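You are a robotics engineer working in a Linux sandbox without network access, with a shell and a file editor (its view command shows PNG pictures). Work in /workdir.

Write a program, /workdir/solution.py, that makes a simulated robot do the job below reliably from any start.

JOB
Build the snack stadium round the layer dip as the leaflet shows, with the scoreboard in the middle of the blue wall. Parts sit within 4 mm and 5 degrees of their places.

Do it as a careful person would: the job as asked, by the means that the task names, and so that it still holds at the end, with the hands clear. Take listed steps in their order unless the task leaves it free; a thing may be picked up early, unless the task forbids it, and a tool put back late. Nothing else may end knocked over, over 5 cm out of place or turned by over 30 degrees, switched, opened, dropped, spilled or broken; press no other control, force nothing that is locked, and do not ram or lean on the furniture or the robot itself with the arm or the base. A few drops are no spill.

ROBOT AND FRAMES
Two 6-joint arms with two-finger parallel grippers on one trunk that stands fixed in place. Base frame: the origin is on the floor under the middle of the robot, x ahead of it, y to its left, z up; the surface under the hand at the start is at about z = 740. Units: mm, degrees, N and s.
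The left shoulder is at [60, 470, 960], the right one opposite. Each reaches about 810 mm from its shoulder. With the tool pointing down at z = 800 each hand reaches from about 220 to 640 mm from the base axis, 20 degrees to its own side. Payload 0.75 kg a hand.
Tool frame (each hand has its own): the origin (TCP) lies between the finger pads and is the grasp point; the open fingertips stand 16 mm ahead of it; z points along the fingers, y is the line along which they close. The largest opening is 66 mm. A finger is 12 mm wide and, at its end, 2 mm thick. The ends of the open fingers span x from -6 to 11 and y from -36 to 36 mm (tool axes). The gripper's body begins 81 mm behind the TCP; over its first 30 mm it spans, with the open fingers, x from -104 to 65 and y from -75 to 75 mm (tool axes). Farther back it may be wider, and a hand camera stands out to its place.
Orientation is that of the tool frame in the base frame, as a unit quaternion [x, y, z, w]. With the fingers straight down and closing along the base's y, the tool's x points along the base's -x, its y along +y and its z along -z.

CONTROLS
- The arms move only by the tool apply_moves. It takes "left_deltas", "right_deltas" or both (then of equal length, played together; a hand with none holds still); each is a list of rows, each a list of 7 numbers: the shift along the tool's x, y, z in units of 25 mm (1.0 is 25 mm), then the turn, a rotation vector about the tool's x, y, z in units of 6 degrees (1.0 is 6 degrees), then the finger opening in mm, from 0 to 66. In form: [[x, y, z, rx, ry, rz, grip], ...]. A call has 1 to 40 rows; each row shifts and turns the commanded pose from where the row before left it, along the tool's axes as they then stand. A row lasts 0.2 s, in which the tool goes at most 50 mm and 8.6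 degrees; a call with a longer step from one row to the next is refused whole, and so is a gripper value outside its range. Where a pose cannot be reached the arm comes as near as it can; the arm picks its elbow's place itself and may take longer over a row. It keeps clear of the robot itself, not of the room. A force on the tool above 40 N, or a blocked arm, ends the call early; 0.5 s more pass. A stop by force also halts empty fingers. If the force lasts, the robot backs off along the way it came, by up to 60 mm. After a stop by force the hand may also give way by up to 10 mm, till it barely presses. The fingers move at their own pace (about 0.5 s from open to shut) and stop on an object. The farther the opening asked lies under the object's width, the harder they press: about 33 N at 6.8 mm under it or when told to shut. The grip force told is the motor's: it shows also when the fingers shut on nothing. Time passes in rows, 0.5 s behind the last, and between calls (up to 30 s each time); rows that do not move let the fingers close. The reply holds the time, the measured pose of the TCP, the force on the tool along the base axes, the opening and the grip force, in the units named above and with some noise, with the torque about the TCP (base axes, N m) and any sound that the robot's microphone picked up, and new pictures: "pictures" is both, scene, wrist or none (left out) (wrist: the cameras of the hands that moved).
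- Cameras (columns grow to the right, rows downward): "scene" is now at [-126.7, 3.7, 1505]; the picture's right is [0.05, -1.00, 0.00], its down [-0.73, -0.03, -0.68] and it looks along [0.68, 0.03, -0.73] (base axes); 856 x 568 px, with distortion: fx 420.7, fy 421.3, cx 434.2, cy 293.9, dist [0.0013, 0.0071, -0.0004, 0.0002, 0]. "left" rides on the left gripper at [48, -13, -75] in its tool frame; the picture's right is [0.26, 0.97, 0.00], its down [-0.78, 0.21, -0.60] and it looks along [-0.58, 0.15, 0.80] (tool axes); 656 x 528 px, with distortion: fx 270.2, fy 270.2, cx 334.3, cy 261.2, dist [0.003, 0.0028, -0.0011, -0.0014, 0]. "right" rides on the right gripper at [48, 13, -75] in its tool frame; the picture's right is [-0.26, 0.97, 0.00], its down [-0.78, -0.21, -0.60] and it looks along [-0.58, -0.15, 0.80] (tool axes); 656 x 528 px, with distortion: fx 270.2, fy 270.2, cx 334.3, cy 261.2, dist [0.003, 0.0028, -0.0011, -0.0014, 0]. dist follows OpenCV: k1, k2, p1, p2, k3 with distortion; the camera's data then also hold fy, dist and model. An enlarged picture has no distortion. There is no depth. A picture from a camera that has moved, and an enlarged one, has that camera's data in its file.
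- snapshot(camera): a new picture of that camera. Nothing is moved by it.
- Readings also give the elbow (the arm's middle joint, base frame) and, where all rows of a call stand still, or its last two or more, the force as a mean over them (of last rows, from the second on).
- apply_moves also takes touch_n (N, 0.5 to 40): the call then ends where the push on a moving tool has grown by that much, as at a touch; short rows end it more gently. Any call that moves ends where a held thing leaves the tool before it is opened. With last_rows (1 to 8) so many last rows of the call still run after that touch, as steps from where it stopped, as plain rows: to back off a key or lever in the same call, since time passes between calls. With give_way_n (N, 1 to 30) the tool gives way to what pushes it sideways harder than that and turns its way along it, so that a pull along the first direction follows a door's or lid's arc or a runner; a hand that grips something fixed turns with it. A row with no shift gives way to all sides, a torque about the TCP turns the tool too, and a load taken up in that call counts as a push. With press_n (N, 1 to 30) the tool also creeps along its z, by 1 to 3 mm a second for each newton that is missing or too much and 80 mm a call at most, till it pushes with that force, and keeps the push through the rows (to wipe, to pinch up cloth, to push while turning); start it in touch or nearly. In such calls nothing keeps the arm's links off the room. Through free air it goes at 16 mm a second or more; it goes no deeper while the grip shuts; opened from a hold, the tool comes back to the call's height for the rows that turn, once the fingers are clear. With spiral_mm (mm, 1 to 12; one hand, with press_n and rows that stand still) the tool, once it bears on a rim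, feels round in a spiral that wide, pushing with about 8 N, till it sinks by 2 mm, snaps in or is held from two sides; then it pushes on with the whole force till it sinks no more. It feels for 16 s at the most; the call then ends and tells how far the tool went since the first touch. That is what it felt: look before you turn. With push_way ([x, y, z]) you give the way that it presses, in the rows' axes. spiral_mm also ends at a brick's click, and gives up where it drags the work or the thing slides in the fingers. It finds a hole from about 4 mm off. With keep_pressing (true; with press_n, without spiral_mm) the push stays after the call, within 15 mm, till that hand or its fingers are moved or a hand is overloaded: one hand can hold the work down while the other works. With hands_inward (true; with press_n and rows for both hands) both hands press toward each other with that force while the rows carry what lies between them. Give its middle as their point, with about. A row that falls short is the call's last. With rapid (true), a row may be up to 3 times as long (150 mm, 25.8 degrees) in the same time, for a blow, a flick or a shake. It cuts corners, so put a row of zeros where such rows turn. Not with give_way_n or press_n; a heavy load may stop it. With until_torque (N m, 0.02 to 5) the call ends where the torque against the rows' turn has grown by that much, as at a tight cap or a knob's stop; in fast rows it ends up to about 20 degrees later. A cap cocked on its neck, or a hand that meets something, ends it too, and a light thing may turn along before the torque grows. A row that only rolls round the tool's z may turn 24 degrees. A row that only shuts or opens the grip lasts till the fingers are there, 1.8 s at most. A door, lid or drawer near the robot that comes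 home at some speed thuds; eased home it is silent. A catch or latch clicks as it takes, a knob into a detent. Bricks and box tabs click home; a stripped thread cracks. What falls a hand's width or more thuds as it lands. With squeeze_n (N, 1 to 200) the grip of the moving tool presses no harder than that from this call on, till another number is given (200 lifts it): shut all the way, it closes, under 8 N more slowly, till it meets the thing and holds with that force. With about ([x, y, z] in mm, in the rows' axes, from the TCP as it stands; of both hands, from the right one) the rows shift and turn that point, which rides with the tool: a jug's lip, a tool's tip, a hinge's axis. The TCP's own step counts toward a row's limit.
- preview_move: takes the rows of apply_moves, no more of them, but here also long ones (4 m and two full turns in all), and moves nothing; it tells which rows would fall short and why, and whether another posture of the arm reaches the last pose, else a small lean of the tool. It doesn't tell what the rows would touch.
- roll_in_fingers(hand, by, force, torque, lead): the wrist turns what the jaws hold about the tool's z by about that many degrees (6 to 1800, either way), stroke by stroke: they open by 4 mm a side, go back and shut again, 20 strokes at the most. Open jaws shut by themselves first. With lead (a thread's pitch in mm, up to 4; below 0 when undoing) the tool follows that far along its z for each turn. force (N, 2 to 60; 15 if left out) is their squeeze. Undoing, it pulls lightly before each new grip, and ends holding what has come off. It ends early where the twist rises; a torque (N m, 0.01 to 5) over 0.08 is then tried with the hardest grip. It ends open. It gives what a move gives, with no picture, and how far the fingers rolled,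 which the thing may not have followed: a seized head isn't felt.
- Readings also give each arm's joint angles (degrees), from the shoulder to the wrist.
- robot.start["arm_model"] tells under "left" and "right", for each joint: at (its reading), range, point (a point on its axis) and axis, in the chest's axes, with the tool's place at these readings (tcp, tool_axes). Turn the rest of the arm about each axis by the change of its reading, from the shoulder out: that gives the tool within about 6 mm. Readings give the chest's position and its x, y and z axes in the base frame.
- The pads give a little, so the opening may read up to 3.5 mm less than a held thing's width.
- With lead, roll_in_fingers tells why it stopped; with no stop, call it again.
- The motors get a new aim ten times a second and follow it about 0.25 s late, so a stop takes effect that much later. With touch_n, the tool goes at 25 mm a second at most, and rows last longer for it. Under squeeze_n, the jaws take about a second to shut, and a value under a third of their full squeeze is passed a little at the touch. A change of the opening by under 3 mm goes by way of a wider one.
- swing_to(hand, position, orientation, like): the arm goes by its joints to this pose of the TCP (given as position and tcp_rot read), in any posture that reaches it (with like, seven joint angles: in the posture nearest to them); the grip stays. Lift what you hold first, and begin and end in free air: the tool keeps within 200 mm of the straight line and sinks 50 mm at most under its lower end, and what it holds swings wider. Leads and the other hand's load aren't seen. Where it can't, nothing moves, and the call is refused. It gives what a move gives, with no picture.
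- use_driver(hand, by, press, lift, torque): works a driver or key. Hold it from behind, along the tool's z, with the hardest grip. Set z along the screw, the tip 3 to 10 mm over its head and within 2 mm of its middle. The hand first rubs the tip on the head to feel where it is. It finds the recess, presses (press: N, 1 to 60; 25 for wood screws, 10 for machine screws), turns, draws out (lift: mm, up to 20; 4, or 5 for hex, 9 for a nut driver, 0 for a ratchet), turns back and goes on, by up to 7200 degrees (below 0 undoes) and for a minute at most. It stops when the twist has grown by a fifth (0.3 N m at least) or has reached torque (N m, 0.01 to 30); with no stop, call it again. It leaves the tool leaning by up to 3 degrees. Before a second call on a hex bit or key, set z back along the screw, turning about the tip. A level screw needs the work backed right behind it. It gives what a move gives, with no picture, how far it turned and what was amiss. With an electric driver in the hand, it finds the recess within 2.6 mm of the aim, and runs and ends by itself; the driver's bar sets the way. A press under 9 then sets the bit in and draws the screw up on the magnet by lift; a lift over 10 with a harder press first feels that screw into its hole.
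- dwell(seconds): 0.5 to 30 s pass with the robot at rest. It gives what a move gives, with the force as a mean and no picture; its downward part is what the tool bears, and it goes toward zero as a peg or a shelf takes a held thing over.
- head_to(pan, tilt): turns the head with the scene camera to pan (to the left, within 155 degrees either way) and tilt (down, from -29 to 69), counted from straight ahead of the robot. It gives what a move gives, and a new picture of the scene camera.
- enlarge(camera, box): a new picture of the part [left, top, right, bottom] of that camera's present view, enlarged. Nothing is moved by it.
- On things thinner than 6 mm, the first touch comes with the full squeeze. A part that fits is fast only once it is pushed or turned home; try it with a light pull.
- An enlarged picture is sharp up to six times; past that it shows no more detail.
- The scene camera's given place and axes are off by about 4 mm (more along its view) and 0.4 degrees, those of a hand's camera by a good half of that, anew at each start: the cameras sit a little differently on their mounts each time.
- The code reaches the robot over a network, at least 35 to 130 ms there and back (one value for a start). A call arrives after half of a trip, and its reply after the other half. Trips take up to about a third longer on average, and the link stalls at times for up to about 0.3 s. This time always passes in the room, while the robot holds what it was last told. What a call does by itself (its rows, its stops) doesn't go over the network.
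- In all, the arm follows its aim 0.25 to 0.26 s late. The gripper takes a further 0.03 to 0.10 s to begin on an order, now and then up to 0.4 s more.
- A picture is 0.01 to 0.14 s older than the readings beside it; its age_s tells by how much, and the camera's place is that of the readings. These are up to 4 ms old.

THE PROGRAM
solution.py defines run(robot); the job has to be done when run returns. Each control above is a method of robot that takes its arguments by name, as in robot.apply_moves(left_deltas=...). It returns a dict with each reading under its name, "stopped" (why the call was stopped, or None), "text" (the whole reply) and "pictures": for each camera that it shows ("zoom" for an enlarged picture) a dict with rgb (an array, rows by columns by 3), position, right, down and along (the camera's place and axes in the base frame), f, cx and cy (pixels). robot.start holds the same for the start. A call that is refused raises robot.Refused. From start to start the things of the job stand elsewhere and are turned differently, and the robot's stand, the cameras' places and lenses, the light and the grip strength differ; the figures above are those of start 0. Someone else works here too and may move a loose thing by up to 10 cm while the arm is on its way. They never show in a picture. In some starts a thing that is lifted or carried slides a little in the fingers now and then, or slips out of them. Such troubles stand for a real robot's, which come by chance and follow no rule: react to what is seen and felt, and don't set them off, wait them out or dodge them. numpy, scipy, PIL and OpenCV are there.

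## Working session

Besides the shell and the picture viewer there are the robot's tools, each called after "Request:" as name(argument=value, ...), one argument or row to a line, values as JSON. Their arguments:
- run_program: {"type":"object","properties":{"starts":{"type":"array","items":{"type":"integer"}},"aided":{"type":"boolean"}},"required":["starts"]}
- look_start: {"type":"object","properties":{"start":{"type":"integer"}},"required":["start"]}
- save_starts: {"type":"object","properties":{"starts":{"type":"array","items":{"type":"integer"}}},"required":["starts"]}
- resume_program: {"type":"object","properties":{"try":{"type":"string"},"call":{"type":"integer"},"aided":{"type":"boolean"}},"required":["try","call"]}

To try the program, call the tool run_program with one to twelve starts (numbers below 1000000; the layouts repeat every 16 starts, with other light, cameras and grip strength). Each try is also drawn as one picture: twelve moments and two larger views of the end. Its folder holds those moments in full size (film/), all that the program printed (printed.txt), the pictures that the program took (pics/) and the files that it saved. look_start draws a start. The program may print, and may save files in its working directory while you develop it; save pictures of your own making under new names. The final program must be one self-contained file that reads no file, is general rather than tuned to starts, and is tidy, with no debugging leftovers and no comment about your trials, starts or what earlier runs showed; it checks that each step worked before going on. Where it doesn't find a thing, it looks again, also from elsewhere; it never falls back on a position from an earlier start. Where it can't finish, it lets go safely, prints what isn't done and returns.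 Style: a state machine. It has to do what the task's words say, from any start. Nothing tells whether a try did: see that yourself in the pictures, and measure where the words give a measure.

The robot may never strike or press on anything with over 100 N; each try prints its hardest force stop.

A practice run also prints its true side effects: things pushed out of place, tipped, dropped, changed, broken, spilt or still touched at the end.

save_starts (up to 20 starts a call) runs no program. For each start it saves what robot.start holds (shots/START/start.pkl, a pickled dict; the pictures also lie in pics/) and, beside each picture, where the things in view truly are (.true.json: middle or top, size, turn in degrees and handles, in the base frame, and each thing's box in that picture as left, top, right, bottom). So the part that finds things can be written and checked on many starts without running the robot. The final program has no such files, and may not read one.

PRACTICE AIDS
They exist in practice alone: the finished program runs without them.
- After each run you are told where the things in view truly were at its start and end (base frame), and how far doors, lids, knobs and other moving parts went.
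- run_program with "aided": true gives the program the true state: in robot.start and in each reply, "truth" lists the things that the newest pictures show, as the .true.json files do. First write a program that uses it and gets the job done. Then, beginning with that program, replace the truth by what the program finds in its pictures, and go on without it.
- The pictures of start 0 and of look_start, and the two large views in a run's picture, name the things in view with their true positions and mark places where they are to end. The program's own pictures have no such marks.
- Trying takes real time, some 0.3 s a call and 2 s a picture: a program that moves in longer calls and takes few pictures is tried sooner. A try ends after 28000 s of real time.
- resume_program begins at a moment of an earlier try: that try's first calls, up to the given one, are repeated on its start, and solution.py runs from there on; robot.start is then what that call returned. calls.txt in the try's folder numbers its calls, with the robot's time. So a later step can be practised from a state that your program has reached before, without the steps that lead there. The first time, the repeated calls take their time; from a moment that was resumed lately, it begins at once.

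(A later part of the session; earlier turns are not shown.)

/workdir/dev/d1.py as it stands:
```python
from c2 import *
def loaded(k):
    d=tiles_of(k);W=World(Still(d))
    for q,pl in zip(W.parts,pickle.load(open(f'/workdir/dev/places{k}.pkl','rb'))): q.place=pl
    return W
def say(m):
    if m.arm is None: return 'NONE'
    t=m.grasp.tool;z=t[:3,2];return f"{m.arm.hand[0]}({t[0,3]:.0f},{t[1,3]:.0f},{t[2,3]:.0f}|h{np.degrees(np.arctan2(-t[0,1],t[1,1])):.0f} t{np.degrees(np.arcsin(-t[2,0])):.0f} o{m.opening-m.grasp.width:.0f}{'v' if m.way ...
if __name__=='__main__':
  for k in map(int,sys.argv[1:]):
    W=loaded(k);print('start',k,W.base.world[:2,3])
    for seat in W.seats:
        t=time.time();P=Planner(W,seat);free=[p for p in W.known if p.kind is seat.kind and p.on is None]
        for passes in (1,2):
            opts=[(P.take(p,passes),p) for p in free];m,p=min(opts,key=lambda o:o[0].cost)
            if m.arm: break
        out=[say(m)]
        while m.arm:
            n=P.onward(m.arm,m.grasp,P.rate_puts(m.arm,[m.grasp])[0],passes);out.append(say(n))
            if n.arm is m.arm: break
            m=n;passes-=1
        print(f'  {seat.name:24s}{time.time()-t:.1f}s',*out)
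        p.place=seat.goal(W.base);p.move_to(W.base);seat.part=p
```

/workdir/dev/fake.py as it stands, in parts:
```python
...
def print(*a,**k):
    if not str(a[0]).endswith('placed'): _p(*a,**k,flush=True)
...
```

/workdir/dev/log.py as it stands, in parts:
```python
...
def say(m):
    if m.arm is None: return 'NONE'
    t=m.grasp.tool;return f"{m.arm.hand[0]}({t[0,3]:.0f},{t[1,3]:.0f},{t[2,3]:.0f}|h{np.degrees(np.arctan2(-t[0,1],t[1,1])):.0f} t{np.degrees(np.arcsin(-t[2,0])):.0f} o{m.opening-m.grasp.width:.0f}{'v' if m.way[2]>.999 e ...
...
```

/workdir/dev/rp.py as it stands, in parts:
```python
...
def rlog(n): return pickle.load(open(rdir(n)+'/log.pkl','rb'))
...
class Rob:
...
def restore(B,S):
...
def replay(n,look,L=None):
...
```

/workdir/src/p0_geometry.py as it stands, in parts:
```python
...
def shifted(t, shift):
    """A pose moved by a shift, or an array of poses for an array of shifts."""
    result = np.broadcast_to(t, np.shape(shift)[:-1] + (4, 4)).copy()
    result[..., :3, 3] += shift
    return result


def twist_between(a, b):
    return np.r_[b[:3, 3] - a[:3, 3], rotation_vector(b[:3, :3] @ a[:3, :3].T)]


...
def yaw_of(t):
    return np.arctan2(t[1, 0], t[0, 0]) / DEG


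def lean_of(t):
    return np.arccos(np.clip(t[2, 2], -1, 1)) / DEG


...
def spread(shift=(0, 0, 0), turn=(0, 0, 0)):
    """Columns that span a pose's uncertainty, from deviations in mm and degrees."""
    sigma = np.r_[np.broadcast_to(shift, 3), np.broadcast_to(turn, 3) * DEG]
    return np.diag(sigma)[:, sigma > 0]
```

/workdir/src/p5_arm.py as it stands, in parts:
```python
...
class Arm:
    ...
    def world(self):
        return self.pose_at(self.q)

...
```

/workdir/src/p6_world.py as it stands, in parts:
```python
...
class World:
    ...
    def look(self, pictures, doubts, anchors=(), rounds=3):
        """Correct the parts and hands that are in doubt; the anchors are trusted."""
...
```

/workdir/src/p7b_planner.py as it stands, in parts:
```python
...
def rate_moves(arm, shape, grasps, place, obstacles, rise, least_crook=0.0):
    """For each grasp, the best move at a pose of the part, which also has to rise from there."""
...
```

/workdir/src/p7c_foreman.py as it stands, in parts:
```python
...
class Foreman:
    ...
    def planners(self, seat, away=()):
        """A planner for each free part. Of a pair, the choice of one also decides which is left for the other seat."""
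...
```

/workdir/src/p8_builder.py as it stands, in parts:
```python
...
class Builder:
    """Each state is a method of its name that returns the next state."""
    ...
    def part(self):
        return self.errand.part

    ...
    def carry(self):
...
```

```bash
cd /workdir; sed -n '477,656p' runs/026_start39/log.txt | grep -v "^      " | grep -v "^    L" | awk '{printf "%s ", $1}'; echo; sed -n '477,656p' runs/026_start39/log.txt | grep  "^    L" | sed 's/.*\(L[0-9]*\) x.*corner po \([^ ]*\).*ERR/\1 \2 ERR/' | cut -c1-120 | head -50;  sed -n '698,716p;739,760p;785,800p;839,862p' runs/026_start39/log.txt | cut -c1-200
```

```text
ERRAND APPROACH GRASP LIFT ROUTE route CARRY ALIGN PECK BACK_OFF ALIGN PECK PUSH BACK_OFF ALIGN PECK PUSH BACK_OFF ALIGN ROUTE route CARRY ALIGN PECK PUSH RELEASE >>> 
    L110 x1 0.1s corner po 0.92x213/0.92x260 [ 0.1 -0.  -0.2  0.1 -0.1 -0.7] | l[0.4 1.4 0.4]w42.2c[0. 0. 0.] 
    L111 x1 0.1s corner po 0.94x232/0.92x260 [ 0.3  0.4 -0.3  0.1 -0.1 -0.1] | l[ 0.3  0.2 -0.2]w42.2c[0. 0. 0.] 
    L112 x1 0.1s corner po 0.90x240/0.92x259 [-0.8  0.  -0.3 -0.6 -0.4 -0.4] | l[ 0.5  0.5 -0.9]w25.2c[0. 0. 0.] 
L113 0.90x231/0.89x139 ERR[  2.8  -4.5 147.8  -1.5  -0.5  -0. ] 
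L114 0.88x213/0.90x129/0.94x116 ERR[-2.4 -0.9 27.7  0.1  0.3 -0.1] 
L115 0.88x231/0.90x122/0.93x120 ERR[ 1.8 -2.5 21.2 -0.8 -0.7 -0.4] h9.5 a1.15
L116 0.88x232/0.90x122/0.91x119 ERR[ 1.6 -2.2 18.7 -0.8 -0.4  0.1] h7.0 a1.19
L117 0.90x241/0.89x91/0.92x136 ERR[ 1.2 -5.2 17.2 -5.  -0.5 -0.6] h6.4 a6.23
L118 0.91x234/0.90x69/0.92x137 ERR[ 0.5 -0.9 11.7 -0.2  0.1  0. ] h-0.3 a1.42
L119 0.92x234/0.88x76/0.93x128 ERR[ 1.5 -2.6 21.3 -0.9 -0.5 -0.2] h9.6 a0.71
L120 0.91x241/0.89x69/0.94x137 ERR[ 1.9 -4.8 24.8 -1.2 -0.2  0.2] h13.2 a2.33
L121 0.92x241/0.89x69/0.93x129 ERR[ 2.1 -2.5 19.8 -0.6 -0.5  0.1] h8.0 a1.68
L122 0.91x241/0.86x62/0.93x134 ERR[ 1.9 -3.9 22.2 -0.3 -0.3 -0.2] h10.4 a2.00
L123 0.91x215/0.88x41/0.94x128 ERR[-0.6  0.4  2.1  1.6  0.8 -0.4] h-9.4 a3.38
L124 0.90x240/0.90x89/0.93x137 ERR[ 0.5 -0.5  8.9  6.8  0.2 -0.3] h-1.5 a2.43
L125 0.89x240/0.92x91/0.94x136 ERR[ 0.4 -0.4 10.5  7.   0.2 -0.4] h0.2 a1.63
L126 0.91x235/0.92x137/0.95x133 ERR[ 1.5 -1.  20.5  2.3 -0.2  0.2] h9.1 a1.93
L127 0.88x239/0.91x151/0.94x144 ERR[ 1.7 -3.7 24.5 -0.9 -0.3 -0.1] h12.8 a1.03
L128 0.89x228/0.92x150/0.92x127 ERR[ 1.4 -1.9 18.7 -0.1  0.1  0.5] h6.8 a0.95
L129 0.94x211/0.91x128/0.94x118 ERR[-0.5  0.7  3.9  1.3  0.4  0.1] h-7.7 a2.06
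L130 0.91x207/0.94x138/0.94x114 ERR[-0.2  0.5  1.3  4.8  0.5 -0.2] h-9.5 a3.55
L131 0.90x230/0.93x160/0.94x135 ERR[ 0.2 -2.5 18.9  3.1  0.  -0.3] h7.6 a2.19
L132 0.92x212/0.90x180 ERR[  1.7   0.2 149.8  -1.2  -0.2  -0. ] 
L133 0.91x205/0.91x181/0.95x140 ERR[ 2.7 -3.  35.4 -0.9 -0.5  0.1] 
L134 0.92x233/0.92x170/0.93x136 ERR[ 2.  -2.  18.8 -0.8 -0.6  0.1] h7.1 a0.59
L135 0.94x211/0.92x150/0.92x111 ERR[-0.4  0.7  6.3  0.3 -0.   0. ] h-5.6 a1.18
L136 0.88x205/0.91x149/0.89x107 ERR[-0.1 -0.   0.9  0.   0.1  0.2] h-11.0 a4.27
L137 0.90x157/0.91x260 ERR[ 1.  -0.5  0.9 -0.1  0.   0.5] 
ERRAND blue wall[435. 409.]->blue wall cpu0 l(-80,0,58|h180 t-30 o10v)11.6
  APPROACH call 821 t1212 real 2278
      l n33 miss [-1.4 -0.7 -1.6  0.4  0.   0. ] F [3.0, -0.4, 5.0] 
    L147 x1 0.1s blue wall 0.94x205/0.93x219 [ 0.8  2.4 -0.   2.1 -0.2 -0.2] | l[0.5 1.1 1.5]w16.3c[ 0. -0.  0.] 
  GRASP call 826 t1222 real 2291
      l n7 miss [ 0.7 -0.1 -0.5 -0.   0.2  0.4] F [3.2, -0.5, 5.2] 
    L148 x1 0.1s blue wall 0.86x179/0.81x260 [ 2.   1.7 -0.2  1.4 -0.3 -0.1] | l[0.6 0.2 2.2]w16.3c[ 0. -0. -0.] 
      l n5 miss [-1.2 -0.2 -2.2  0.   0.1  0.1] F [-5.0, 1.3, 2.1] 
      l n3 miss [-0.9 -0.2  0.5  0.1  0.3  0.1] F [-18.6, 2.4, -0.1] 
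      l n8 miss [-2.1 -0.  -0.5  0.1  0.4  0.1] F [-0.6, 0.1, 4.4] 
      l n3 miss [ 1.3 -0.5 -0.6 -0.  -0.4 -0. ] F [-20.1, 3.1, 2.3] 
      l n3 miss [-1.8 -0.3 -1.2  0.1  0.4 -0.1] F [-0.8, -0.1, 2.6] 
  LIFT call 835 t1234 real 2305
      l n8 miss [-0.5 -1.5  3.1 -0.2 -0.  -0.2] F [3.3, -0.8, -8.1] 
    L149 x1 0.1s blue wall 0.81x82/0.95x260 [ 0.3  2.9  0.8 -1.8  0.2 -1.2] | l[-0.3 -0.7 -1.2]w5.2c[-0. -0. -0.] 
  ROUTE call 838 t1236 real 2311
   route l(-80,0,58|h180 t-30 o16v)8.5 [548.8  -7.9 761. ]
  CARRY call 838 t1236 real 2311
      l n28 miss [ 2.4 -1.3  5.3 -0.9 -1.   0.1] F [24.2, -13.2, 3.8] 
  RECOVER call 868 t1265 real 2386
      l n9 miss [ 0.6  0.9  0.1  0.1 -0.1  0.3] F [-23.0, 14.5, -5.0] 
      l n22 miss [-0.8  0.2  0.5 -0.2 -0.1 -0. ] F [10.4, 5.3, 5.2] 
  SEARCH call 872 t1275 real 2396
   lost []
  CHOOSE call 878 t1275 real 2409
ERRAND blue wall[549. -12.]->blue wall cpu0 r(40,0,58|h180 t40 o16v)3.5
  APPROACH call 878 t1275 real 2410
      r n24 miss [-2.1  3.5 -0.1  0.3 -0.1  0.4] F [2.7, 1.7, 5.3] 
    L159 x1 0.1s blue wall 0.71x225/0.96x260 [ 0.6  0.   0.  -0.1 -0.   0. ] | r[-0.9  0.1 -1.3]w22.2c[-0. -0. -0.] 
  GRASP call 883 t1286 real 2423
      r n7 miss [ 0.2 -1.9 -1.7 -0.2  0.3 -0.2] F [-7.9, -4.5, 2.6] 
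    L160 x1 0.1s blue wall 0.68x247/0.97x221 [-0.   0.2 -0.3 -0.   0.2  0.2] | r[-0.   0.   1.4]w22.2c[ 0. -0. -0.] 
      r n3 miss [-0.5 -1.5 -0.2 -0.3 -0.1  0.1] F [-13.8, -9.2, 1.5] 
      r n3 miss [-0.5 -1.4 -0.3 -0.3 -0.1  0.1] F [-13.5, -7.9, 1.6] 
      r n8 miss [-0.5 -1.  -0.  -0.4  0.3  0.1] F [-4.4, -2.8, 2.8] 
  LIFT call 890 t1295 real 2434
      r n16 miss [ 2.2 -0.8  1.6  0.4 -0.3 -0.3] F [1.0, 1.4, -8.4] 
    L161 x1 0.1s blue wall 0.58x78/1.00x260 [-0.6 -0.3  2.7  0.2 -0.  -0.5] | r[ 1.5  1.5 -0.1]w5.2c[ 0. -0. -0.] 
  ROUTE call 893 t1299 real 2444
   route r(40,0,58|h180 t40 o16v)1.8 [548.4  -8.5 761. ]
  CARRY call 893 t1299 real 2444
ERRAND red wall[436. 455.]->red wall cpu2 l(0,0,58|h180 t10 o16z)1.0
  APPROACH call 922 t1324 real 2507
      r n24 miss [-0.9 -1.6  0.1  0.1  0.3 -0.5] F [10.6, -5.2, 4.2] 
      l n14 miss [ 0.7 -2.5  0.3  0.2  0.2 -0.4] F [2.2, 0.4, 6.1] 
    L170 x3 0.3s red wall 0.80x247/0.71x260 [-2.3  0.6 -0.2  0.4  0.   0. ] | l[ 0.3 -0.2 -0.3]w22.6c[-0. -0. -0.] 
  GRASP call 928 t1338 real 2521
      l n7 miss [ 0.2 -1.5 -0.3  0.2  0.3 -0.3] F [0.4, 0.3, 4.4] 
    L171 x3 0.3s red wall 0.77x251/0.60x260 [ 2.8  0.4 -0.3  0.2 -0.2 -0.1] | l[ 0.3 -0.   1.8]w22.6c[-0. -0. -0.] 
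      l n3 miss [ 3.1 -0.1  1.5  0.1 -0.5  0. ] F [-8.6, -0.2, 2.2] 
      l n3 miss [-1.2  0.9 -1.1  0.2  0.1  0.1] F [11.4, -1.2, -3.9] 
      l n8 miss [ 3.7  1.2  0.7 -0.  -0.6  0.2] F [-8.4, 0.1, 3.9] 
      l n3 miss [-0.2  1.5 -1.   0.1  0.2 -0. ] F [9.5, -0.1, -7.6] 
      l n3 miss [ 0.   0.9  0.2 -0.2 -0.2  0.2] F [10.2, -0.8, -6.0] 
  LIFT call 937 t1349 real 2535
      l n8 miss [ 2.2 -0.6  1.8  0.1 -0.2 -0. ] F [0.0, 0.2, -9.3] 
    L172 x1 0.1s red wall 0.78x70/0.97x260 [ 1.3  0.5  0.4 -0.3  0.3 -0.1] | l[-0.6  1.2 -0.9]w5.2c[ 0. -0. -0.] 
>>> red wall: placed
  CHOOSE call 984 t1406 real 2645
>>> CHOOSE: no white wall can be brought to its place
  RECOVER call 984 t1406 real 2662
      l n9 miss [ 0.7 -0.5  0.4 -0.1 -0.3  0. ] F [0.4, -1.4, -7.4] 
      l n24 miss [-0.1  1.1  1.3  0.2 -0.1  0.3] F [9.2, 5.3, 5.0] 
  SEARCH call 988 t1432 real 2683
   lost []
  CHOOSE call 994 t1432 real 2693
>>> CHOOSE: no white wall can be brought to its place
  RECOVER call 994 t1432 real 2710
  SEARCH call 994 t1432 real 2710
   lost []
  CHOOSE call 1000 t1432 real 2734
ERRAND white wall[437. 387.]->left white wall cpu9 l(0,0,58|h-0 t10 o16v)1.4
  APPROACH call 1000 t1432 real 2743
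      l n15 miss [-0.2  0.5 -0.9  0.3  0.2  0.3] F [2.0, 0.3, 5.4] 
    L183 x1 0.1s white wal 0.91x184/0.83x242 [ 0.4  0.7 -0.   0.6 -0.2 -0.1] | l[-0.1  0.8  0.4]w22.2c[-0. -0. -0.] 
  GRASP call 1005 t1468 real 2761
      l n7 miss [-0.   0.4 -1.  -0.1  0.2 -0.1] F [2.2, -0.8, 5.1] 
    L184 x1 0.1s white wal 0.88x192/0.82x161 [ 1.4  0.4 -0.   0.3 -0.5 -0.2] | l[-0.2  0.2  0.2]w22.2c[-0. -0. -0.] 
      l n8 miss [-0.3  0.4 -0.1 -0.3  0.   0. ] F [2.1, 0.2, 5.3] 
  LIFT call 1010 t1475 real 2769
      l n8 miss [ 0.2  0.1  0.3  0.  -0.2  0.1] F [-0.2, -0.2, -8.4] 
```

```bash
cd /workdir; cat dev/vl.py; python3 dev/vl.py 026_start39 0.75 147 148 158 159
```

```text
import cv2,sys,glob,numpy as np
d=glob.glob(f'/workdir/runs/{sys.argv[1]}*')[0];s=float(sys.argv[2])
ims=[cv2.imread(f'{d}/L{int(n):03d}.jpg') for n in sys.argv[3:]]
w=max(i.shape[1] for i in ims);im=np.vstack([np.pad(i,((0,0),(0,w-i.shape[1]),(0,0))) for i in ims])
cv2.imwrite('/workdir/v/a.jpg',cv2.resize(im,None,fx=s,fy=s,interpolation=cv2.INTER_AREA))
```

View /workdir/v/a.jpg

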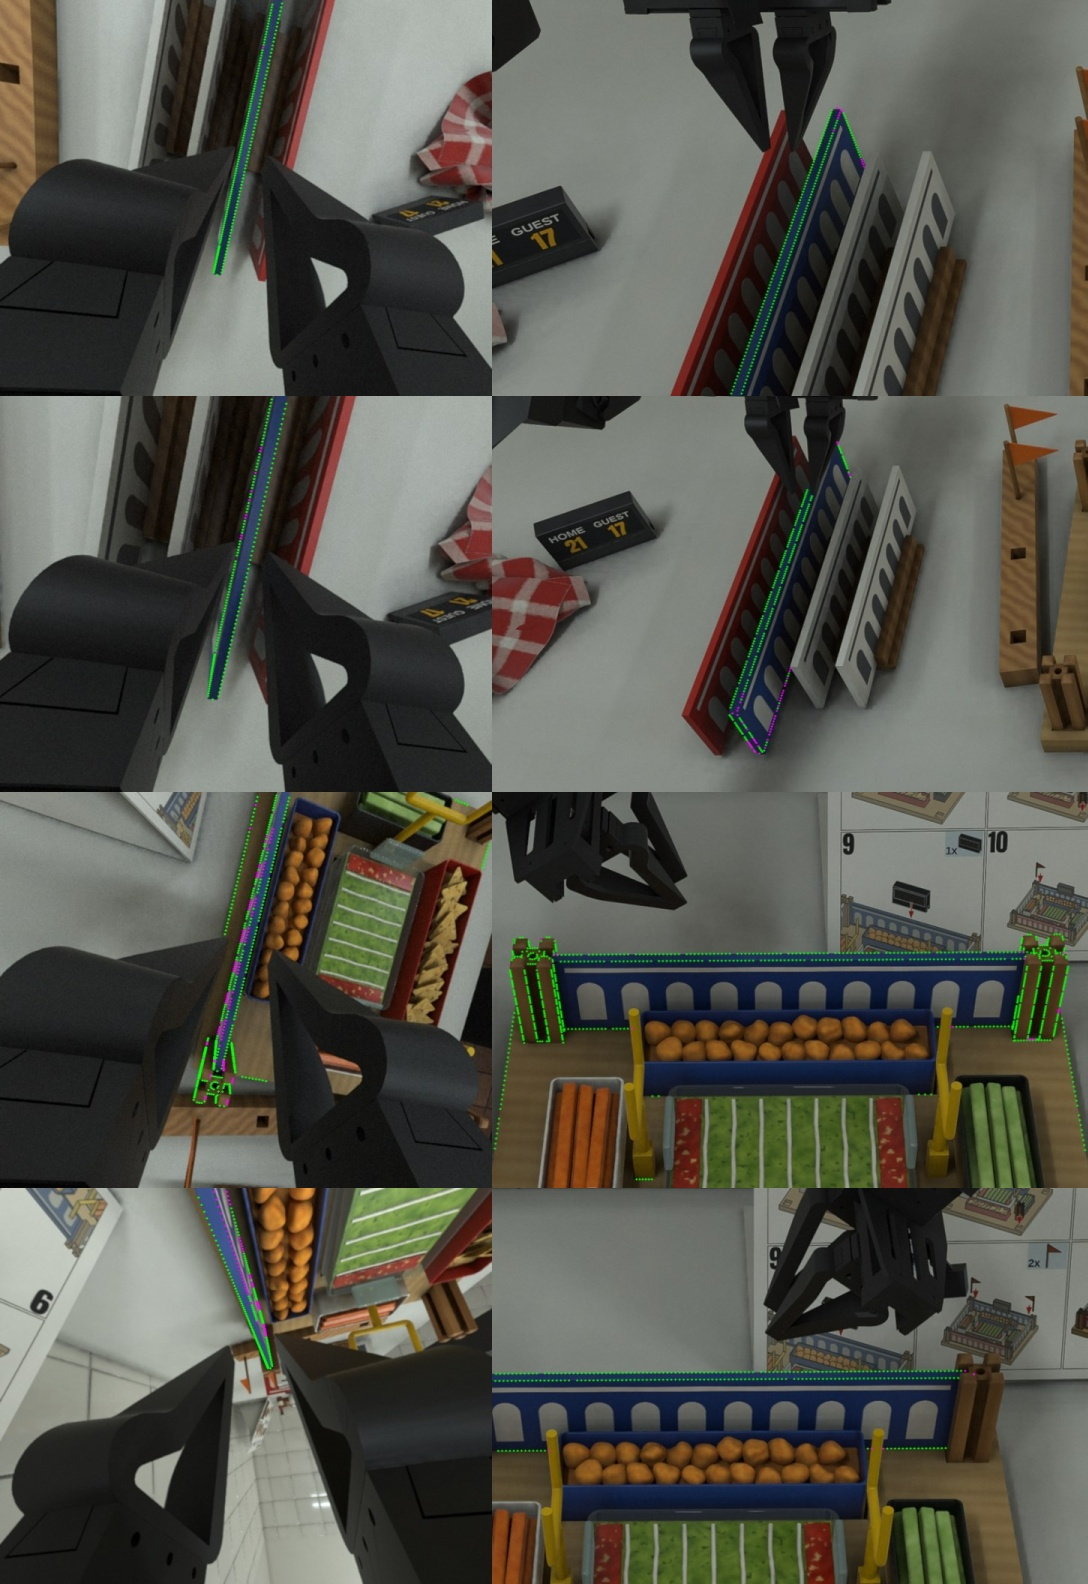

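```bash
cd /workdir; sed -n '760,783p' runs/026_start39/log.txt | grep -v "^      " | sed 's/| base.*ERR/ERR/' | cut -c1-200; grep -n "white wall\|red wall\|blue wall" runs/026_start39/log.txt | head -5; sed -n '1,24p' runs/026_start39/log.txt | cut -c1-400; cat dev/rp.py; sed -n 70,140p dev/log.py
```

```text
  CARRY call 893 t1299 real 2444
    L162 x1 0.3s blue wall 0.65x85/0.99x260 [-0.6 -0.2  0.2  0.3  0.2 -0. ] ERR[ -2.    2.9 136.7   0.6   0.4  -0.1] 
    L163 x1 0.3s blue wall 0.63x84/0.99x260 [ 0.2  0.1 -0.2 -0.1 -0.   0. ] ERR[-0.9  3.5 87.9  0.2  0.4 -0.2] 
  ALIGN call 900 t1305 real 2457
    L164 x1 0.3s blue wall 0.63x84/0.99x260 [ 0.3  0.1 -0.3 -0.1 -0.  -0. ] ERR[-1.7  2.6 85.2  1.1  1.2 -0.1] h21.6 a0.15
  PECK call 905 t1311 real 2469
    L165 x1 0.2s blue wall 0.61x84/0.99x260 [ 0.2 -0.1  0.1  0.   0.2  0.1] ERR[ 0.2  0.1 62.  -0.5  0.  -0.2] h-4.9 a0.84
  PUSH call 908 t1312 real 2474
    L166 x1 0.3s blue wall 0.57x85/0.99x260 [ 0.1  0.1  0.1 -0.1 -0.  -0. ] ERR[-0.2  1.2 40.   0.4  0.3 -0. ] h-26.2 a4.12
    L167 x1 0.2s blue wall 0.58x87/0.99x260 [ 0.   0.2 -0.1 -0.2 -0.   0.1] ERR[-1.1  0.6 21.7  0.4  0.5  0.1] h-44.1 a8.26
    L168 x1 0.3s blue wall 0.57x76/0.95x166 [-0.2  0.2  0.7 -0.5 -0.4 -0.1] ERR[-2.2  0.4 -0.2 -0.4  0.7  0.3] h-65.2 a13.49
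  RELEASE call 917 t1320 real 2495
    L169 x1 0.5s blue wall 0.91x170/0.94x260 [-0.2  0.5 -0.4  1.4 -0.2 -0.3] ERR[-0.   1.6 -0.4  1.4 -0.2 -0.3] 
>>> blue wall: placed
698:ERRAND blue wall[435. 409.]->blue wall cpu0 l(-80,0,58|h180 t-30 o10v)11.6
701:    L147 x1 0.1s blue wall 0.94x205/0.93x219 [ 0.8  2.4 -0.   2.1 -0.2 -0.2] | l[0.5 1.1 1.5]w16.3c[ 0. -0.  0.] 
704:    L148 x1 0.1s blue wall 0.86x179/0.81x260 [ 2.   1.7 -0.2  1.4 -0.3 -0.1] | l[0.6 0.2 2.2]w16.3c[ 0. -0. -0.] 
712:    L149 x1 0.1s blue wall 0.81x82/0.95x260 [ 0.3  2.9  0.8 -1.8  0.2 -1.2] | l[-0.3 -0.7 -1.2]w5.2c[-0. -0. -0.] 
717:    L150 x1 0.3s blue wall 0.60x89/0.98x260 [ 2.7 -3.7 -2.6  2.6  0.8  1.9] | base 0.98x125/0.99x133 [-0.2 -0.1  0.   0.   0.  -0. ] | corner po 0.00x0/0.88x260 [ 0.  -0.  -0.   0.1 -0.1  0.2] | corner po 0.70x1/0.90x260 [-0.1  0.7  0.2 -0.1  0.2 -0. ] | l[ 0.6 -0.4  1.2]w5.2c[ 0.2 -0.1  0. ] ERR[  2.3   5.2 143.8   3.9  -1.2  -0.4] 
  SURVEY call 0 t0 real 20
   lost []
  CALIBRATE call 9 t12 real 135
      l n19 miss [-0.   1.9  0.8  0.   0.3  0.1] F [-7.2, 7.8, -0.1] 
      l n14 miss [-0.5 -0.5  0.2  0.2 -0.2  0.1] F [2.2, -1.6, 4.2] 
      l n23 miss [ 0.7 -0.6 -0.1 -0.   0.1 -0.3] F [4.9, -10.1, -1.5] 
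      l n14 miss [-0.2 -0.4  0.2  0.1  0.2  0.2] F [5.4, -10.7, -1.9] 
      l n23 miss [-0.1  0.8 -1.3  0.1 -0.2  0. ] F [-10.5, 11.6, -2.2] 
      l n34 miss [-0.9  0.7  0.3  0.1  0.3 -0. ] F [6.2, -9.4, -3.0] 
      l n21 miss [ 0.7 -0.6  0.7  0.4  0.1  0.1] F [11.3, 5.0, 5.4] 
    L1 x1 0.1s base 0.99x260 [0.1 0.1 0.  0.  0.  0. ] 
cal left [1.3 0.9 0.6 0.7 0.9 0.6]
  CALIBRATE call 23 t79 real 207
      r n19 miss [ 0.5 -1.4 -2.4  0.   0.3 -0.2] F [-7.9, -8.2, -2.0] 
      r n14 miss [-2.4 -0.4 -1.7 -0.4  0.4  0.1] F [-2.6, -1.4, 1.6] 
      r n23 miss [-0.6  0.1  1.2  0.3  0.1  0.2] F [2.1, 4.5, -4.1] 
      r n14 miss [1.7 1.7 1.2 0.1 0.1 0. ] F [4.7, 10.6, -2.4] 
      r n23 miss [-0.8 -1.   0.9 -0.1 -0.4 -0.1] F [-9.9, -11.4, -2.7] 
      r n34 miss [-1.8 -2.1 -3.4 -0.6  0.7 -0.1] F [-1.6, -1.0, 1.9] 
      r n20 miss [ 1.  -2.  -0.  -0.   0.1 -0.3] F [10.4, -5.9, 5.3] 
    L2 x1 0.1s base 0.99x260 [0. 0. 0. 0. 0. 0.] 
cal right [1.6 1.  1.8 1.2 2.2 1.9]
  CHOOSE call 37 t115 real 254
ERRAND scoreboard[657.  96.]->aside cpu41 l(29,6,49|h-130 t35 o16z)11.1 pinch
"""replay helpers: load a run's log"""
import os;os.environ['OMP_NUM_THREADS']='1'
from d1 import *
from PIL import Image
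def rdir(n): return glob.glob(f'/workdir/runs/{n:03d}_*')[0] if isinstance(n,int) else '/workdir/runs/'+n
def rlog(n): return pickle.load(open(rdir(n)+'/log.pkl','rb'))
def rpic(n,no,cam):
    f=f'{rdir(n)}/pics/{no:03d}_{cam}';j=json.load(open(f+'.json'))
    return f,j
class Rob:
    def __init__(s,start): s.start=start
def restore(B,S):
    W=B.world;T=W.parts+W.arms
    for p,(pl,on,rise,sh) in zip(W.parts,S['parts']): p.place,p.on,p.rise,p.shifts=pl,None if on is None else T[on],rise,sh
    for p,(an,g) in zip(W.parts,S['holds']): p.anchor,p.grasp=an,g and Grasp(**g)
    W.seats[:]=[s for s in W.seats if s.name in S['names']]
    for s,i in zip(W.seats,S['seats']): s.part=None if i is None else T[i]
    for a,d in zip(W.arms,S['arms']):
        a.assume(d['errors'])
        for k,v in d.items(): setattr(a,k,v)
    B.foreman.prepared=S['prepared']
    W.overview=Picture(B.robot.start['pictures']['scene'],S['head'][1]);W.overview.camera=Frame(S['head'][0])
def replay(n,look,L=None):
    L=L or rlog(n);e=[l for l in L['looks'] if l['n']==look][0];B=Builder(Rob(L['start']));restore(B,e['S']);W=B.world;T=W.parts+W.arms
    files=sorted(glob.glob(rdir(n)+'/pics/*.json'));P=[]
    for no,hand,data in e['pics']:
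        f=[f for f in files if f.endswith((f'_{hand}.json','_zoom.json')) and np.allclose(json.load(open(f))['position'],data['position'],atol=.06) and abs(json.load(open(f))['cx']-data['cx'])<.06]
        f=min(f,key=lambda f:abs(int(os.path.basename(f).split('_')[0])-(no or 0)))
        d=dict(data,rgb=np.array(Image.open(f[:-4]+'png').convert('RGB')))
        if hand:
            P.append(W.from_hand(W.arms[hand=='right'],d))
        else: P.append(W.from_head(d))
    return B,P,{T[i]:d for i,d in e['doubts']}
def pano(n,W):
    fs=sorted(glob.glob(rdir(n)+'/pics/*zoom.json'))[:6]
    W.table_view=W.from_head(stitched([dict(json.load(open(f)),rgb=np.array(Image.open(f[:-4]+'png').convert('RGB'))) for f in fs]))
def drawn(pic,sights):
    im=pic.rgb.copy()
    for s in sights:
        if s.picture is pic and s.count:
            for p,w in zip(s.pixels,getattr(s,'support',np.zeros(s.count))): cv2.circle(im,(int(p[0]*16),int(p[1]*16)),14,(0,255,0) if w>0.5 else (255,0,255),-1,cv2.LINE_AA,4)
    return im
def montage(rows,scale=1):
    ims=[np.hstack([cv2.resize(i,None,fx=528/i.shape[0],fy=528/i.shape[0],interpolation=cv2.INTER_AREA)[:528] for i in r]) for r in rows];w=max(i.shape[1] for i in ims)
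    cv2.imwrite('/workdir/v/a.jpg',cv2.resize(np.vstack([np.pad(i,((0,0),(0,w-i.shape[1]),(0,0))) for i in ims]),None,fx=scale,fy=scale,interpolation=cv2.INTER_AREA)[...,::-1])
D6=np.array([1,1,1,57.3,57.3,57.3])
def crop(p,sights,pt,mm,dots=True):
    c=p.pixels(np.array([pt]))[0].astype(int);r=int(mm*p.focal[0]/np.linalg.norm(pt-p.camera.world[:3,3]))
    big=cv2.copyMakeBorder(p.rgb,999,999,999,999,cv2.BORDER_CONSTANT);c=np.clip(c,-500,1300)
    im=cv2.resize(big[999+c[1]-r:999+c[1]+r,999+c[0]-r:999+c[0]+r],(528,528),interpolation=cv2.INTER_CUBIC)
    for g in sights:
        if dots and g.picture is p and g.count:
            for q,w in zip(g.pixels,g.support): cv2.circle(im,tuple(((q-c+r+.5)*264/r*8).astype(int)),12,(0,255,0) if w>.5 else (255,0,255),-1,cv2.LINE_AA,3)
    return im

import functools
World.__init__.__globals__['make_kinds']=functools.lru_cache(None)(make_kinds)
    q0=s.q.copy()
    try: _send(s,aims)
    finally: G.sends.append((G.calls,G.state,s.hand,np.array(aims),q0,s.q.copy(),s.load,s.reply['time'],s.reply[s.hand+'_wrist_force'],s.learned.copy()))
Arm.send=send
_follow=Arm.follow
def follow(s,path,learn=True):
    _follow(s,path,learn)
    log(f'      {s.hand[0]} n{len(path)} miss',twist_between(s.pose_at(path[-1]),s.world)*D6,'F',s.reply[s.hand+'_wrist_force'],aimed())
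def aimed():
    B=G.B
    return f'h{B.heights.max()-B.errand.seat.rim:.1f} a{B.aiming.miss:.2f}' if G.state in('ALIGN','PECK','PUSH','BACK_OFF') else ''
_shake=Arm.shake
def shake(s,change):
    q=s.q+change;_shake(s,change);d=(s.q-q)/DEG
    log(f'      {s.hand[0]} n0 S',' '.join(f"{'W_ERPT'[j] if change[j] else 'wserpt'[j]}{d[j]:.2f}".replace('0.','.') for j in range(6) if change[j] or abs(d[j])>.06),aimed())
Arm.shake=shake
Arm.follow=follow
_cal=Arm.calibrate
def cal(s,views): r=_cal(s,views);log('cal',s.hand,r);return r
Arm.calibrate=cal
def save():
    pickle.dump(dict(looks=G.looks,sends=G.sends,start=G.B.robot.start,states=G.states),open('log.pkl','wb'))
G.states={}
def traced(name):
    old=getattr(Builder,name)
    def new(s):
        G.state=name.upper();t=time.process_time()
        if name=='choose': G.states[G.calls]=state_of(s);save()
        log(f'  {G.state} call {G.calls} t{G.last["time"] if G.calls else 0:.0f} real {time.time()-G.t0:.0f}')
        if G.stop and G.stop(s,name): return State.DONE
        r=old(s);e=s.errand
        if name=='choose' and r is State.APPROACH: log(f'ERRAND {e.part.name}{e.part.world[:2,3].round()}->{e.seat.name if e.seat else "drag" if e.end is not None else "aside"} cpu{time.process_time()-t:.0f}',say(e.move))
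        if name=='route': log('   route',say(e.move),e.move.place[:3,3])
        if name in('survey','search'): log('   lost',[p.name for p in s.world.lost])
        return r
    setattr(Builder,name,new)
for st in State:
    if st is not State.DONE: traced(st.name.lower())
def begin(robot):
    G.B=Builder(Counting(robot));return State.SURVEY
def run(robot):
    try:
        st=begin(robot);G.B.run(st)
    except Exception: builtins.print(traceback.format_exc()[-300:]);log(traceback.format_exc())
    save();builtins.print('seats',sum(s.part is not None for s in G.B.world.seats),'calls',G.calls,'real',round(time.time()-G.t0))
```

```bash
cd /workdir/dev; export OMP_NUM_THREADS=1; cat > t.py <<'EOF'
from rp import *
n='026_start39';L=rlog(n)
print(sorted(L['states']))
for c in sorted(L['states']):
    S=L['states'][c];B=Builder(Rob(L['start']));restore(B,S);W=B.world
    if c in(37,821,878,922,984,994,1000):
        print(c,[(p.name[:3],p.world[:3,3].round(1).tolist(),round(yaw_of(p.world),1),round(lean_of(p.world),1)) for p in W.known if 'wall' in p.name and p.on is None])
    if c==984:
        F=B.foreman;seat=W.next_seat
        for P in F.planners(seat):
          p=P.part;print(p.world[:2,3],P.aftermath)
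          for a in W.arms:
            print(a.hand,'puts',[say(m) for m in sorted(P.puts[a],key=lambda m:m.cost)[:4]])
            print(a.hand,'takes',[say(m) for m in sorted(rate_moves(a,p.shape,p.kind.grasps,p.world,P.obstacles,p.rise),key=lambda m:m.cost)[:4]])
        for s in W.seats:
            if s.part and ('post' in s.name or 'wall' in s.name): print(s.name,twist_between(s.place,s.part.place)[:3],lean_of(s.part.place))
EOF
python3 t.py; python3 vl.py 026_start39 0.7 170 183
```

```text
[37, 75, 113, 154, 207, 267, 309, 370, 437, 477, 513, 565, 775, 821, 878, 922, 984, 994, 1000, 1077, 1142, 1180, 1258, 1336]
37 [('whi', [436.3, 337.0, 745.6], np.float64(1.2), np.float64(0.2)), ('whi', [435.2, 372.7, 746.0], np.float64(-178.8), np.float64(0.2)), ('blu', [434.3, 408.9, 746.0], np.float64(-178.7), np.float64(0.4)), ('red', [433.4, 444.9, 746.1], np.float64(-178.7), np.float64(0.5))]
821 [('whi', [436.1, 337.2, 745.5], np.float64(1.1), np.float64(0.3)), ('whi', [435.1, 372.9, 745.9], np.float64(-178.8), np.float64(0.2)), ('blu', [434.5, 409.0, 745.8], np.float64(-178.8), np.float64(0.2)), ('red', [433.8, 445.2, 745.7], np.float64(-178.8), np.float64(0.3))]
878 [('whi', [436.4, 341.7, 745.5], np.float64(1.5), np.float64(0.2)), ('whi', [436.0, 341.5, 745.8], np.float64(1.6), np.float64(0.2)), ('red', [436.0, 454.9, 745.7], np.float64(-178.6), np.float64(0.6))]
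922 [('whi', [436.4, 341.7, 745.5], np.float64(1.5), np.float64(0.2)), ('whi', [436.0, 341.5, 745.8], np.float64(1.6), np.float64(0.2)), ('red', [436.0, 454.9, 745.7], np.float64(-178.6), np.float64(0.6))]
984 [('whi', [436.4, 341.7, 745.4], np.float64(1.5), np.float64(0.3)), ('whi', [436.1, 341.6, 745.8], np.float64(1.6), np.float64(0.3))]
[436.41 341.73] 12.115570781853709
left puts ['l(0,0,58|h-0 t10 o16v)0.0', 'l(0,0,58|h180 t10 o16v)0.0', 'l(0,0,58|h-0 t-0 o16v)0.1', 'l(0,0,58|h180 t-0 o16v)0.1']
left takes ['NONE', 'NONE', 'NONE', 'NONE']
right puts ['NONE', 'NONE', 'NONE', 'NONE']
right takes ['NONE', 'NONE', 'NONE', 'NONE']
[436.11 341.55] 12.114757120985537
left puts ['l(0,0,58|h-0 t10 o16v)0.0', 'l(0,0,58|h180 t10 o16v)0.0', 'l(0,0,58|h-0 t-0 o16v)0.1', 'l(0,0,58|h180 t-0 o16v)0.1']
left takes ['NONE', 'NONE', 'NONE', 'NONE']
right puts ['NONE', 'NONE', 'NONE', 'NONE']
right takes ['NONE', 'NONE', 'NONE', 'NONE']
left goal post [ 0.04  1.69 -0.44] 0.12597112035873903
right goal post [0.55 0.55 0.06] 0.06465933940237856
far left corner post [-0.59  0.9   0.15] 0.32158984990453515
far right corner post [ 0.68  1.49 -0.83] 0.5338648971363802
near right corner post [0.75 1.07 0.78] 0.23216527393488517
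near left corner post [-0.14  1.2   0.59] 0.26891633019716277
blue wall [ 0.05  3.35 -0.38] 1.4137194906277804
red wall [ 1.44  2.79 -0.52] 0.7101367426087556
994 [('whi', [438.1, 353.3, 745.5], np.float64(2.2), np.float64(0.3)), ('whi', [439.4, 353.2, 745.9], np.float64(2.0), np.float64(0.2))]
1000 [('whi', [436.7, 386.9, 746.0], np.float64(2.0), np.float64(1.7)), ('whi', [439.3, 353.1, 745.9], np.float64(1.9), np.float64(0.5))]
```

```bash
cd /workdir; sed -n '658,676p' runs/026_start39/log.txt | cut -c1-170; python3 dev/vl.py 026_start39 0.6 138 139 140 147; sed -n 70,100p src/p4b_gripper.py
```

```text
ERRAND corner post[561. 289.]->near left corner post cpu1 l(0,0,46|h-90 t10 o16z)0.7
  APPROACH call 775 t1160 real 2181
      l n22 miss [-2.2  3.8 -4.6  0.5  0.8  0.4] F [3.0, -0.7, 4.0] 
    L138 x1 0.1s corner po 0.95x260/0.93x260 [ 0.7  0.  -0.1 -0.1 -0.  -0.2] | l[0.9 1.  0.1]w42.2c[ 0.1 -0.   0. ] 
  GRASP call 780 t1168 real 2192
      l n4 miss [ 1.9  0.3  1.9  0.  -0.4  0. ] F [-10.4, 3.2, 0.3] 
    L139 x1 0.1s corner po 0.94x260/0.92x260 [ 0.2  0.1 -0.2  0.  -0.  -0.1] | l[ 0.3  0.4 -0.2]w42.2c[ 0.1 -0.   0. ] 
      l n3 miss [-2.7 -0.   0.9  0.1 -0.2 -0.1] F [21.8, -5.4, -2.5] 
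      l n3 miss [-1.5 -0.5  2.2  0.1 -0.2 -0.1] F [-16.6, 4.2, 0.4] 
      l n14 miss [-2.7  2.3 -3.5  0.4  0.3 -0.1] F [2.1, -0.3, 4.5] 
      l n4 miss [ 1.9 -0.8  0.7 -0.1  0.1 -0.2] F [-16.6, 5.0, 2.1] 
      l n3 miss [-1.  -0.2 -0.8  0.2  0.4  0.3] F [20.9, -5.3, -6.3] 
  LIFT call 789 t1180 real 2206
      l n8 miss [ 0.9  0.2  0.5  0.3 -0.2 -0.1] F [1.2, 0.2, -8.6] 
    L140 x1 0.1s corner po 0.87x260/0.94x216 [-0.1  0.2  0.2 -0.3 -0.4  0.1] | l[0.4 0.3 0.1]w25.2c[ 0.1 -0.   0. ] 
  ROUTE call 792 t1182 real 2212
   route l(0,0,46|h-90 t10 o16v)0.7 [306.5 153.9 749. ]
  CARRY call 792 t1182 real 2212
      l n26 miss [-0.2  1.7 -1.1  0.3 -0.2 -0.1] F [7.3, -8.6, -3.2] 
        return offsets, outside ** 2 @ np.ones(3, np.float32)

    def batch_gap(self, boxes, places):
        """Separating axes, for the pairs of boxes that cheaper tests leave over."""
        half, result = np.ptp(boxes, axis=1) / 2, np.full(len(places), FAR, np.float32)
        middles = boxes.mean(1) @ places[:, :3, :3].transpose(0, 2, 1) + places[:, None, :3, 3]
        radii = np.linalg.norm(half, axis=1) + FAR
        reach = (np.linalg.norm(boxes.mean(1) - boxes.mean((0, 1)), axis=1) + radii).max()
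        near = np.flatnonzero((self.offsets(middles.mean(1), np.arange(len(self.half)))[1] < reach ** 2).any(0))
        offsets, distances = self.offsets(middles, near)
        which, mine, theirs = np.nonzero(distances < radii[:, None] ** 2)
        turn = (self.axes[near].transpose(0, 2, 1) @ places[:, None, :3, :3])[which, theirs]
        t, a, b, size = offsets[which, mine, theirs], self.half[near][theirs], half[mine], np.abs(turn)
        faces = np.maximum(np.abs(t) - a - np.einsum("nij,nj->ni", size, b),
                           np.abs(np.einsum("ni,nij->nj", t, turn)) - b - np.einsum("ni,nij->nj", a, size))
        faces = np.maximum(np.maximum(faces[:, 0], faces[:, 1]), faces[:, 2])
        which, t, a, b, turn, size, faces = (values[faces < FAR] for values in (which, t, a, b, turn, size, faces))
        one, two = [1, 2, 0], [2, 0, 1]
        edges = (np.abs(t[:, two, None] * turn[:, one] - t[:, one, None] * turn[:, two])
                 - a[:, one, None] * size[:, two] - a[:, two, None] * size[:, one]
                 - b[:, None, one] * size[:, :, two] - b[:, None, two] * size[:, :, one])
        edges = np.where(size < 0.999, edges / np.sqrt(np.maximum(1 - size ** 2, 1e-6)), -np.inf)
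        np.minimum.at(result, which, np.maximum(faces, edges.reshape(-1, 9).max(1)))
        return result
```

View /workdir/v/a.jpg

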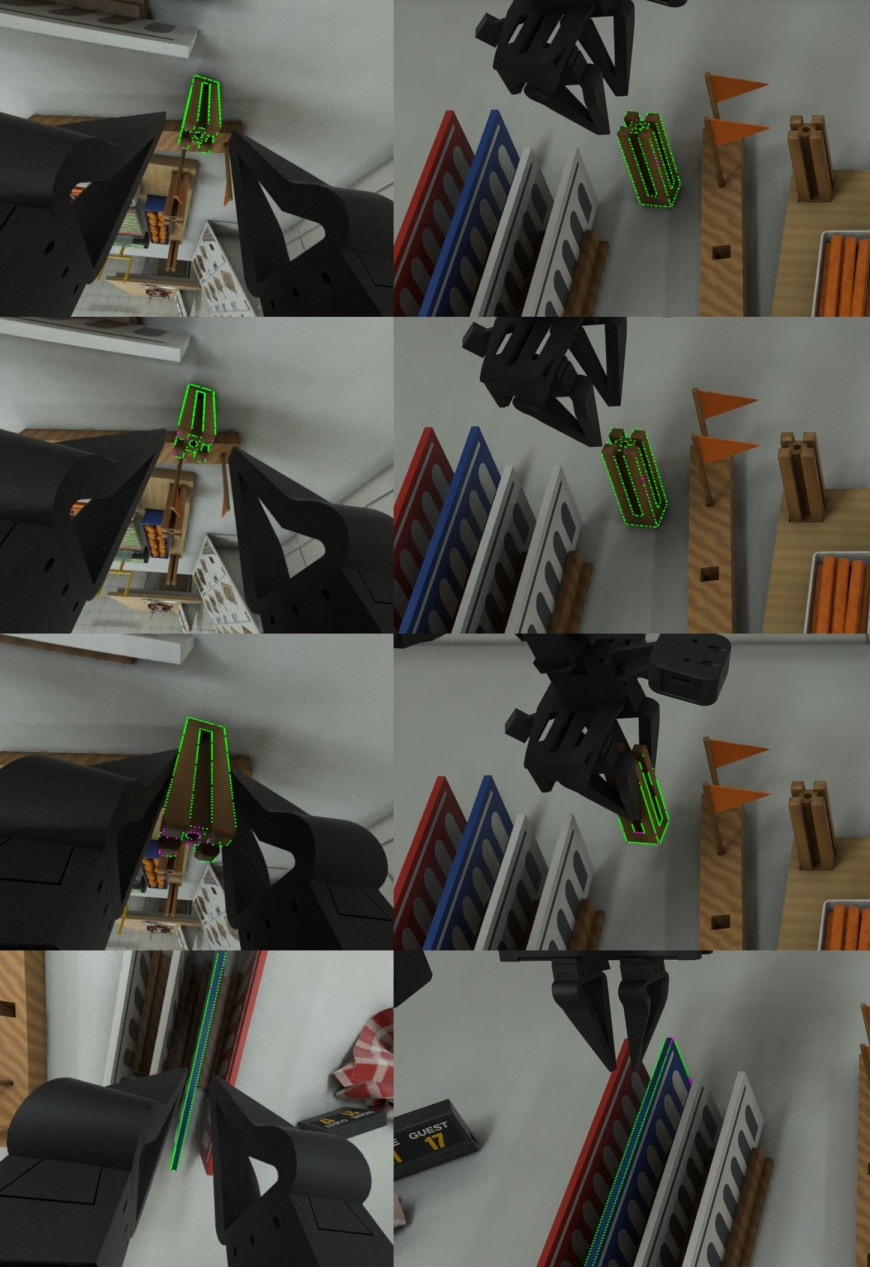

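```bash
cd /workdir/dev; export OMP_NUM_THREADS=1; cat > t.py <<'EOF'
from rp import *
n='026_start39';L=rlog(n)
for k in (138,140,147,148,149,170,171):
    B,P,D=replay(n,k,L);W=B.world
    S0=L['states'][821]['parts'];walls=[p for p in W.known if 'wall' in p.name and p.on is None]
    out=[]
    for dy in (0,6,12,16):
        for p in walls: p.place=shifted(S0[W.parts.index(p)][0],Y*dy)
        seen=W.look([P[-1]],{p:spread((3,2,.4),(1.5,.3,1)) for p in walls})
        out.append((np.mean([s.share for s in seen.values()]),[f'{p.name[0]} {p.world[0,3]:.0f},{p.world[1,3]:.1f} top{carry(p.world,Z*64)[1]:.1f} {seen[p].share:.2f}x{seen[p].count}' for p in walls]))
    print(k,max(out)[1])
EOF
python3 t.py
```

```text
138 ['w 436,337.2 top336.8 0.82x202', 'w 435,372.8 top372.7 1.00x156', 'b 435,408.7 top408.8 0.99x188', 'r 434,444.6 top444.8 0.98x137']
140 ['w 436,337.2 top336.8 0.85x162', 'w 435,372.7 top372.6 0.99x130', 'b 434,408.7 top408.8 0.99x161', 'r 433,444.6 top444.8 0.98x119']
147 ['w 436,337.2 top336.8 0.80x248', 'w 435,372.8 top372.6 0.98x186', 'b 434,408.9 top408.8 0.98x216', 'r 432,443.6 top444.8 0.99x177']
148 ['w 437,337.1 top336.8 0.81x260', 'w 435,372.8 top372.6 0.94x260', 'b 435,409.3 top408.8 0.94x260', 'r 434,445.3 top444.8 0.97x260']
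149 ['w 436,341.6 top341.4 0.77x260', 'w 435,377.1 top381.0 0.88x260', 'r 434,449.2 top454.4 0.98x260']
170 ['w 436,341.8 top341.4 0.79x260', 'w 435,377.2 top381.1 0.96x260', 'r 434,452.3 top454.3 0.79x260']
171 ['w 436,341.6 top341.4 0.78x260', 'w 435,377.1 top380.9 0.97x260', 'r 433,449.0 top454.4 0.87x260']
```

```bash
cd /workdir/dev; export OMP_NUM_THREADS=1; cat > t.py <<'EOF'
import cv2,numpy as np
d='/workdir/runs/026_start39/'
rows=[]
for pair in ((147,148),(170,171)):
    rows.append(np.hstack([cv2.resize(cv2.imread(d+f'L{k:03d}.jpg')[0:420,180:500],None,fx=1.7,fy=1.7,interpolation=cv2.INTER_CUBIC) for k in pair]))
cv2.imwrite('/workdir/v/a.jpg',np.clip(np.vstack(rows)*1.5,0,255).astype(np.uint8))
EOF
python3 t.py; grep -h "wall [01]\.[0-9]*x" ../runs/02[56]_start*/log.txt | grep -v ERR | awk '{print}' | sed 's/.*L[0-9]* x\([0-9]\) [0-9.]*s //' | python3 -c "
import sys,re
R=[]
for l in sys.stdin:
    m=re.match(r'(\w+ \w+) (\S+) \[(.*?)\] \| ([lr])\[(.*?)\]w([\d.]+)c',l)
    if m and float(m[6])>10 and ' | r' not in l[m.end():]: R.append(([float(v) for v in m[3].split()],l.strip()[:110]))
import numpy as np
A=np.array([r[0] for r in R]);print(len(A),np.abs(A).mean(0),np.percentile(np.abs(A),95,axis=0))
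for r in sorted(R,key=lambda r:-abs(r[0][3]))[:10]: print(r[1])
"
```

```text
51 [1.02352941 1.15686275 0.20784314 0.52352941 0.17843137 0.10196078] [2.6  4.8  0.3  1.75 0.5  0.35]
blue wall 0.95x208/0.89x260 [ 6.   6.3 -4.1  3.  -1.4 -0.7] | l[0.7 3.1 1.7]w16.2c[-0.1 -0.  -0. ]
blue wall 0.94x205/0.93x219 [ 0.8  2.4 -0.   2.1 -0.2 -0.2] | l[0.5 1.1 1.5]w16.3c[ 0. -0.  0.]
blue wall 0.96x205/0.67x260 [ 6.1  2.8 -0.9  1.9 -0.2 -0.1] | l[0.6 0.7 3.1]w16.2c[ 0. -0. -0.]
blue wall 0.92x117/0.95x259 [-0.2  1.8 -0.   1.6 -0.3 -0.1] | l[0.2 2.2 1.6]w16.4c[ 0. -0.  0.]
blue wall 0.86x179/0.81x260 [ 2.   1.7 -0.2  1.4 -0.3 -0.1] | l[0.6 0.2 2.2]w16.3c[ 0. -0. -0.]
blue wall 0.89x129/0.96x260 [ 1.3  1.5  0.   1.4 -0.7 -0.2] | l[0.5 1.3 1.1]w15.9c[-0.1  0.  -0. ]
red wall 0.61x258/0.75x216 [ 1.2 10.   0.  -1.4 -0.1 -0.1] | l[0.  0.8 1.1]w21.9c[-0.  0. -0.]
blue wall 0.93x117/0.98x245 [-0.6  1.6 -0.   1.2 -0.2 -0. ] | l[0.  1.4 0.9]w16.2c[ 0. -0.  0.]
blue wall 0.86x131/0.97x260 [-0.8  1.4 -0.1  1.1  0.1  0.3] | l[0.5 0.7 1.4]w15.9c[-0. -0. -0.]
blue wall 0.71x197/0.96x260 [ 0.7 -0.9 -0.2 -0.9  0.   0.1] | l[-0.3  0.2  0.8]w16.4c[ 0. -0.  0.]
```

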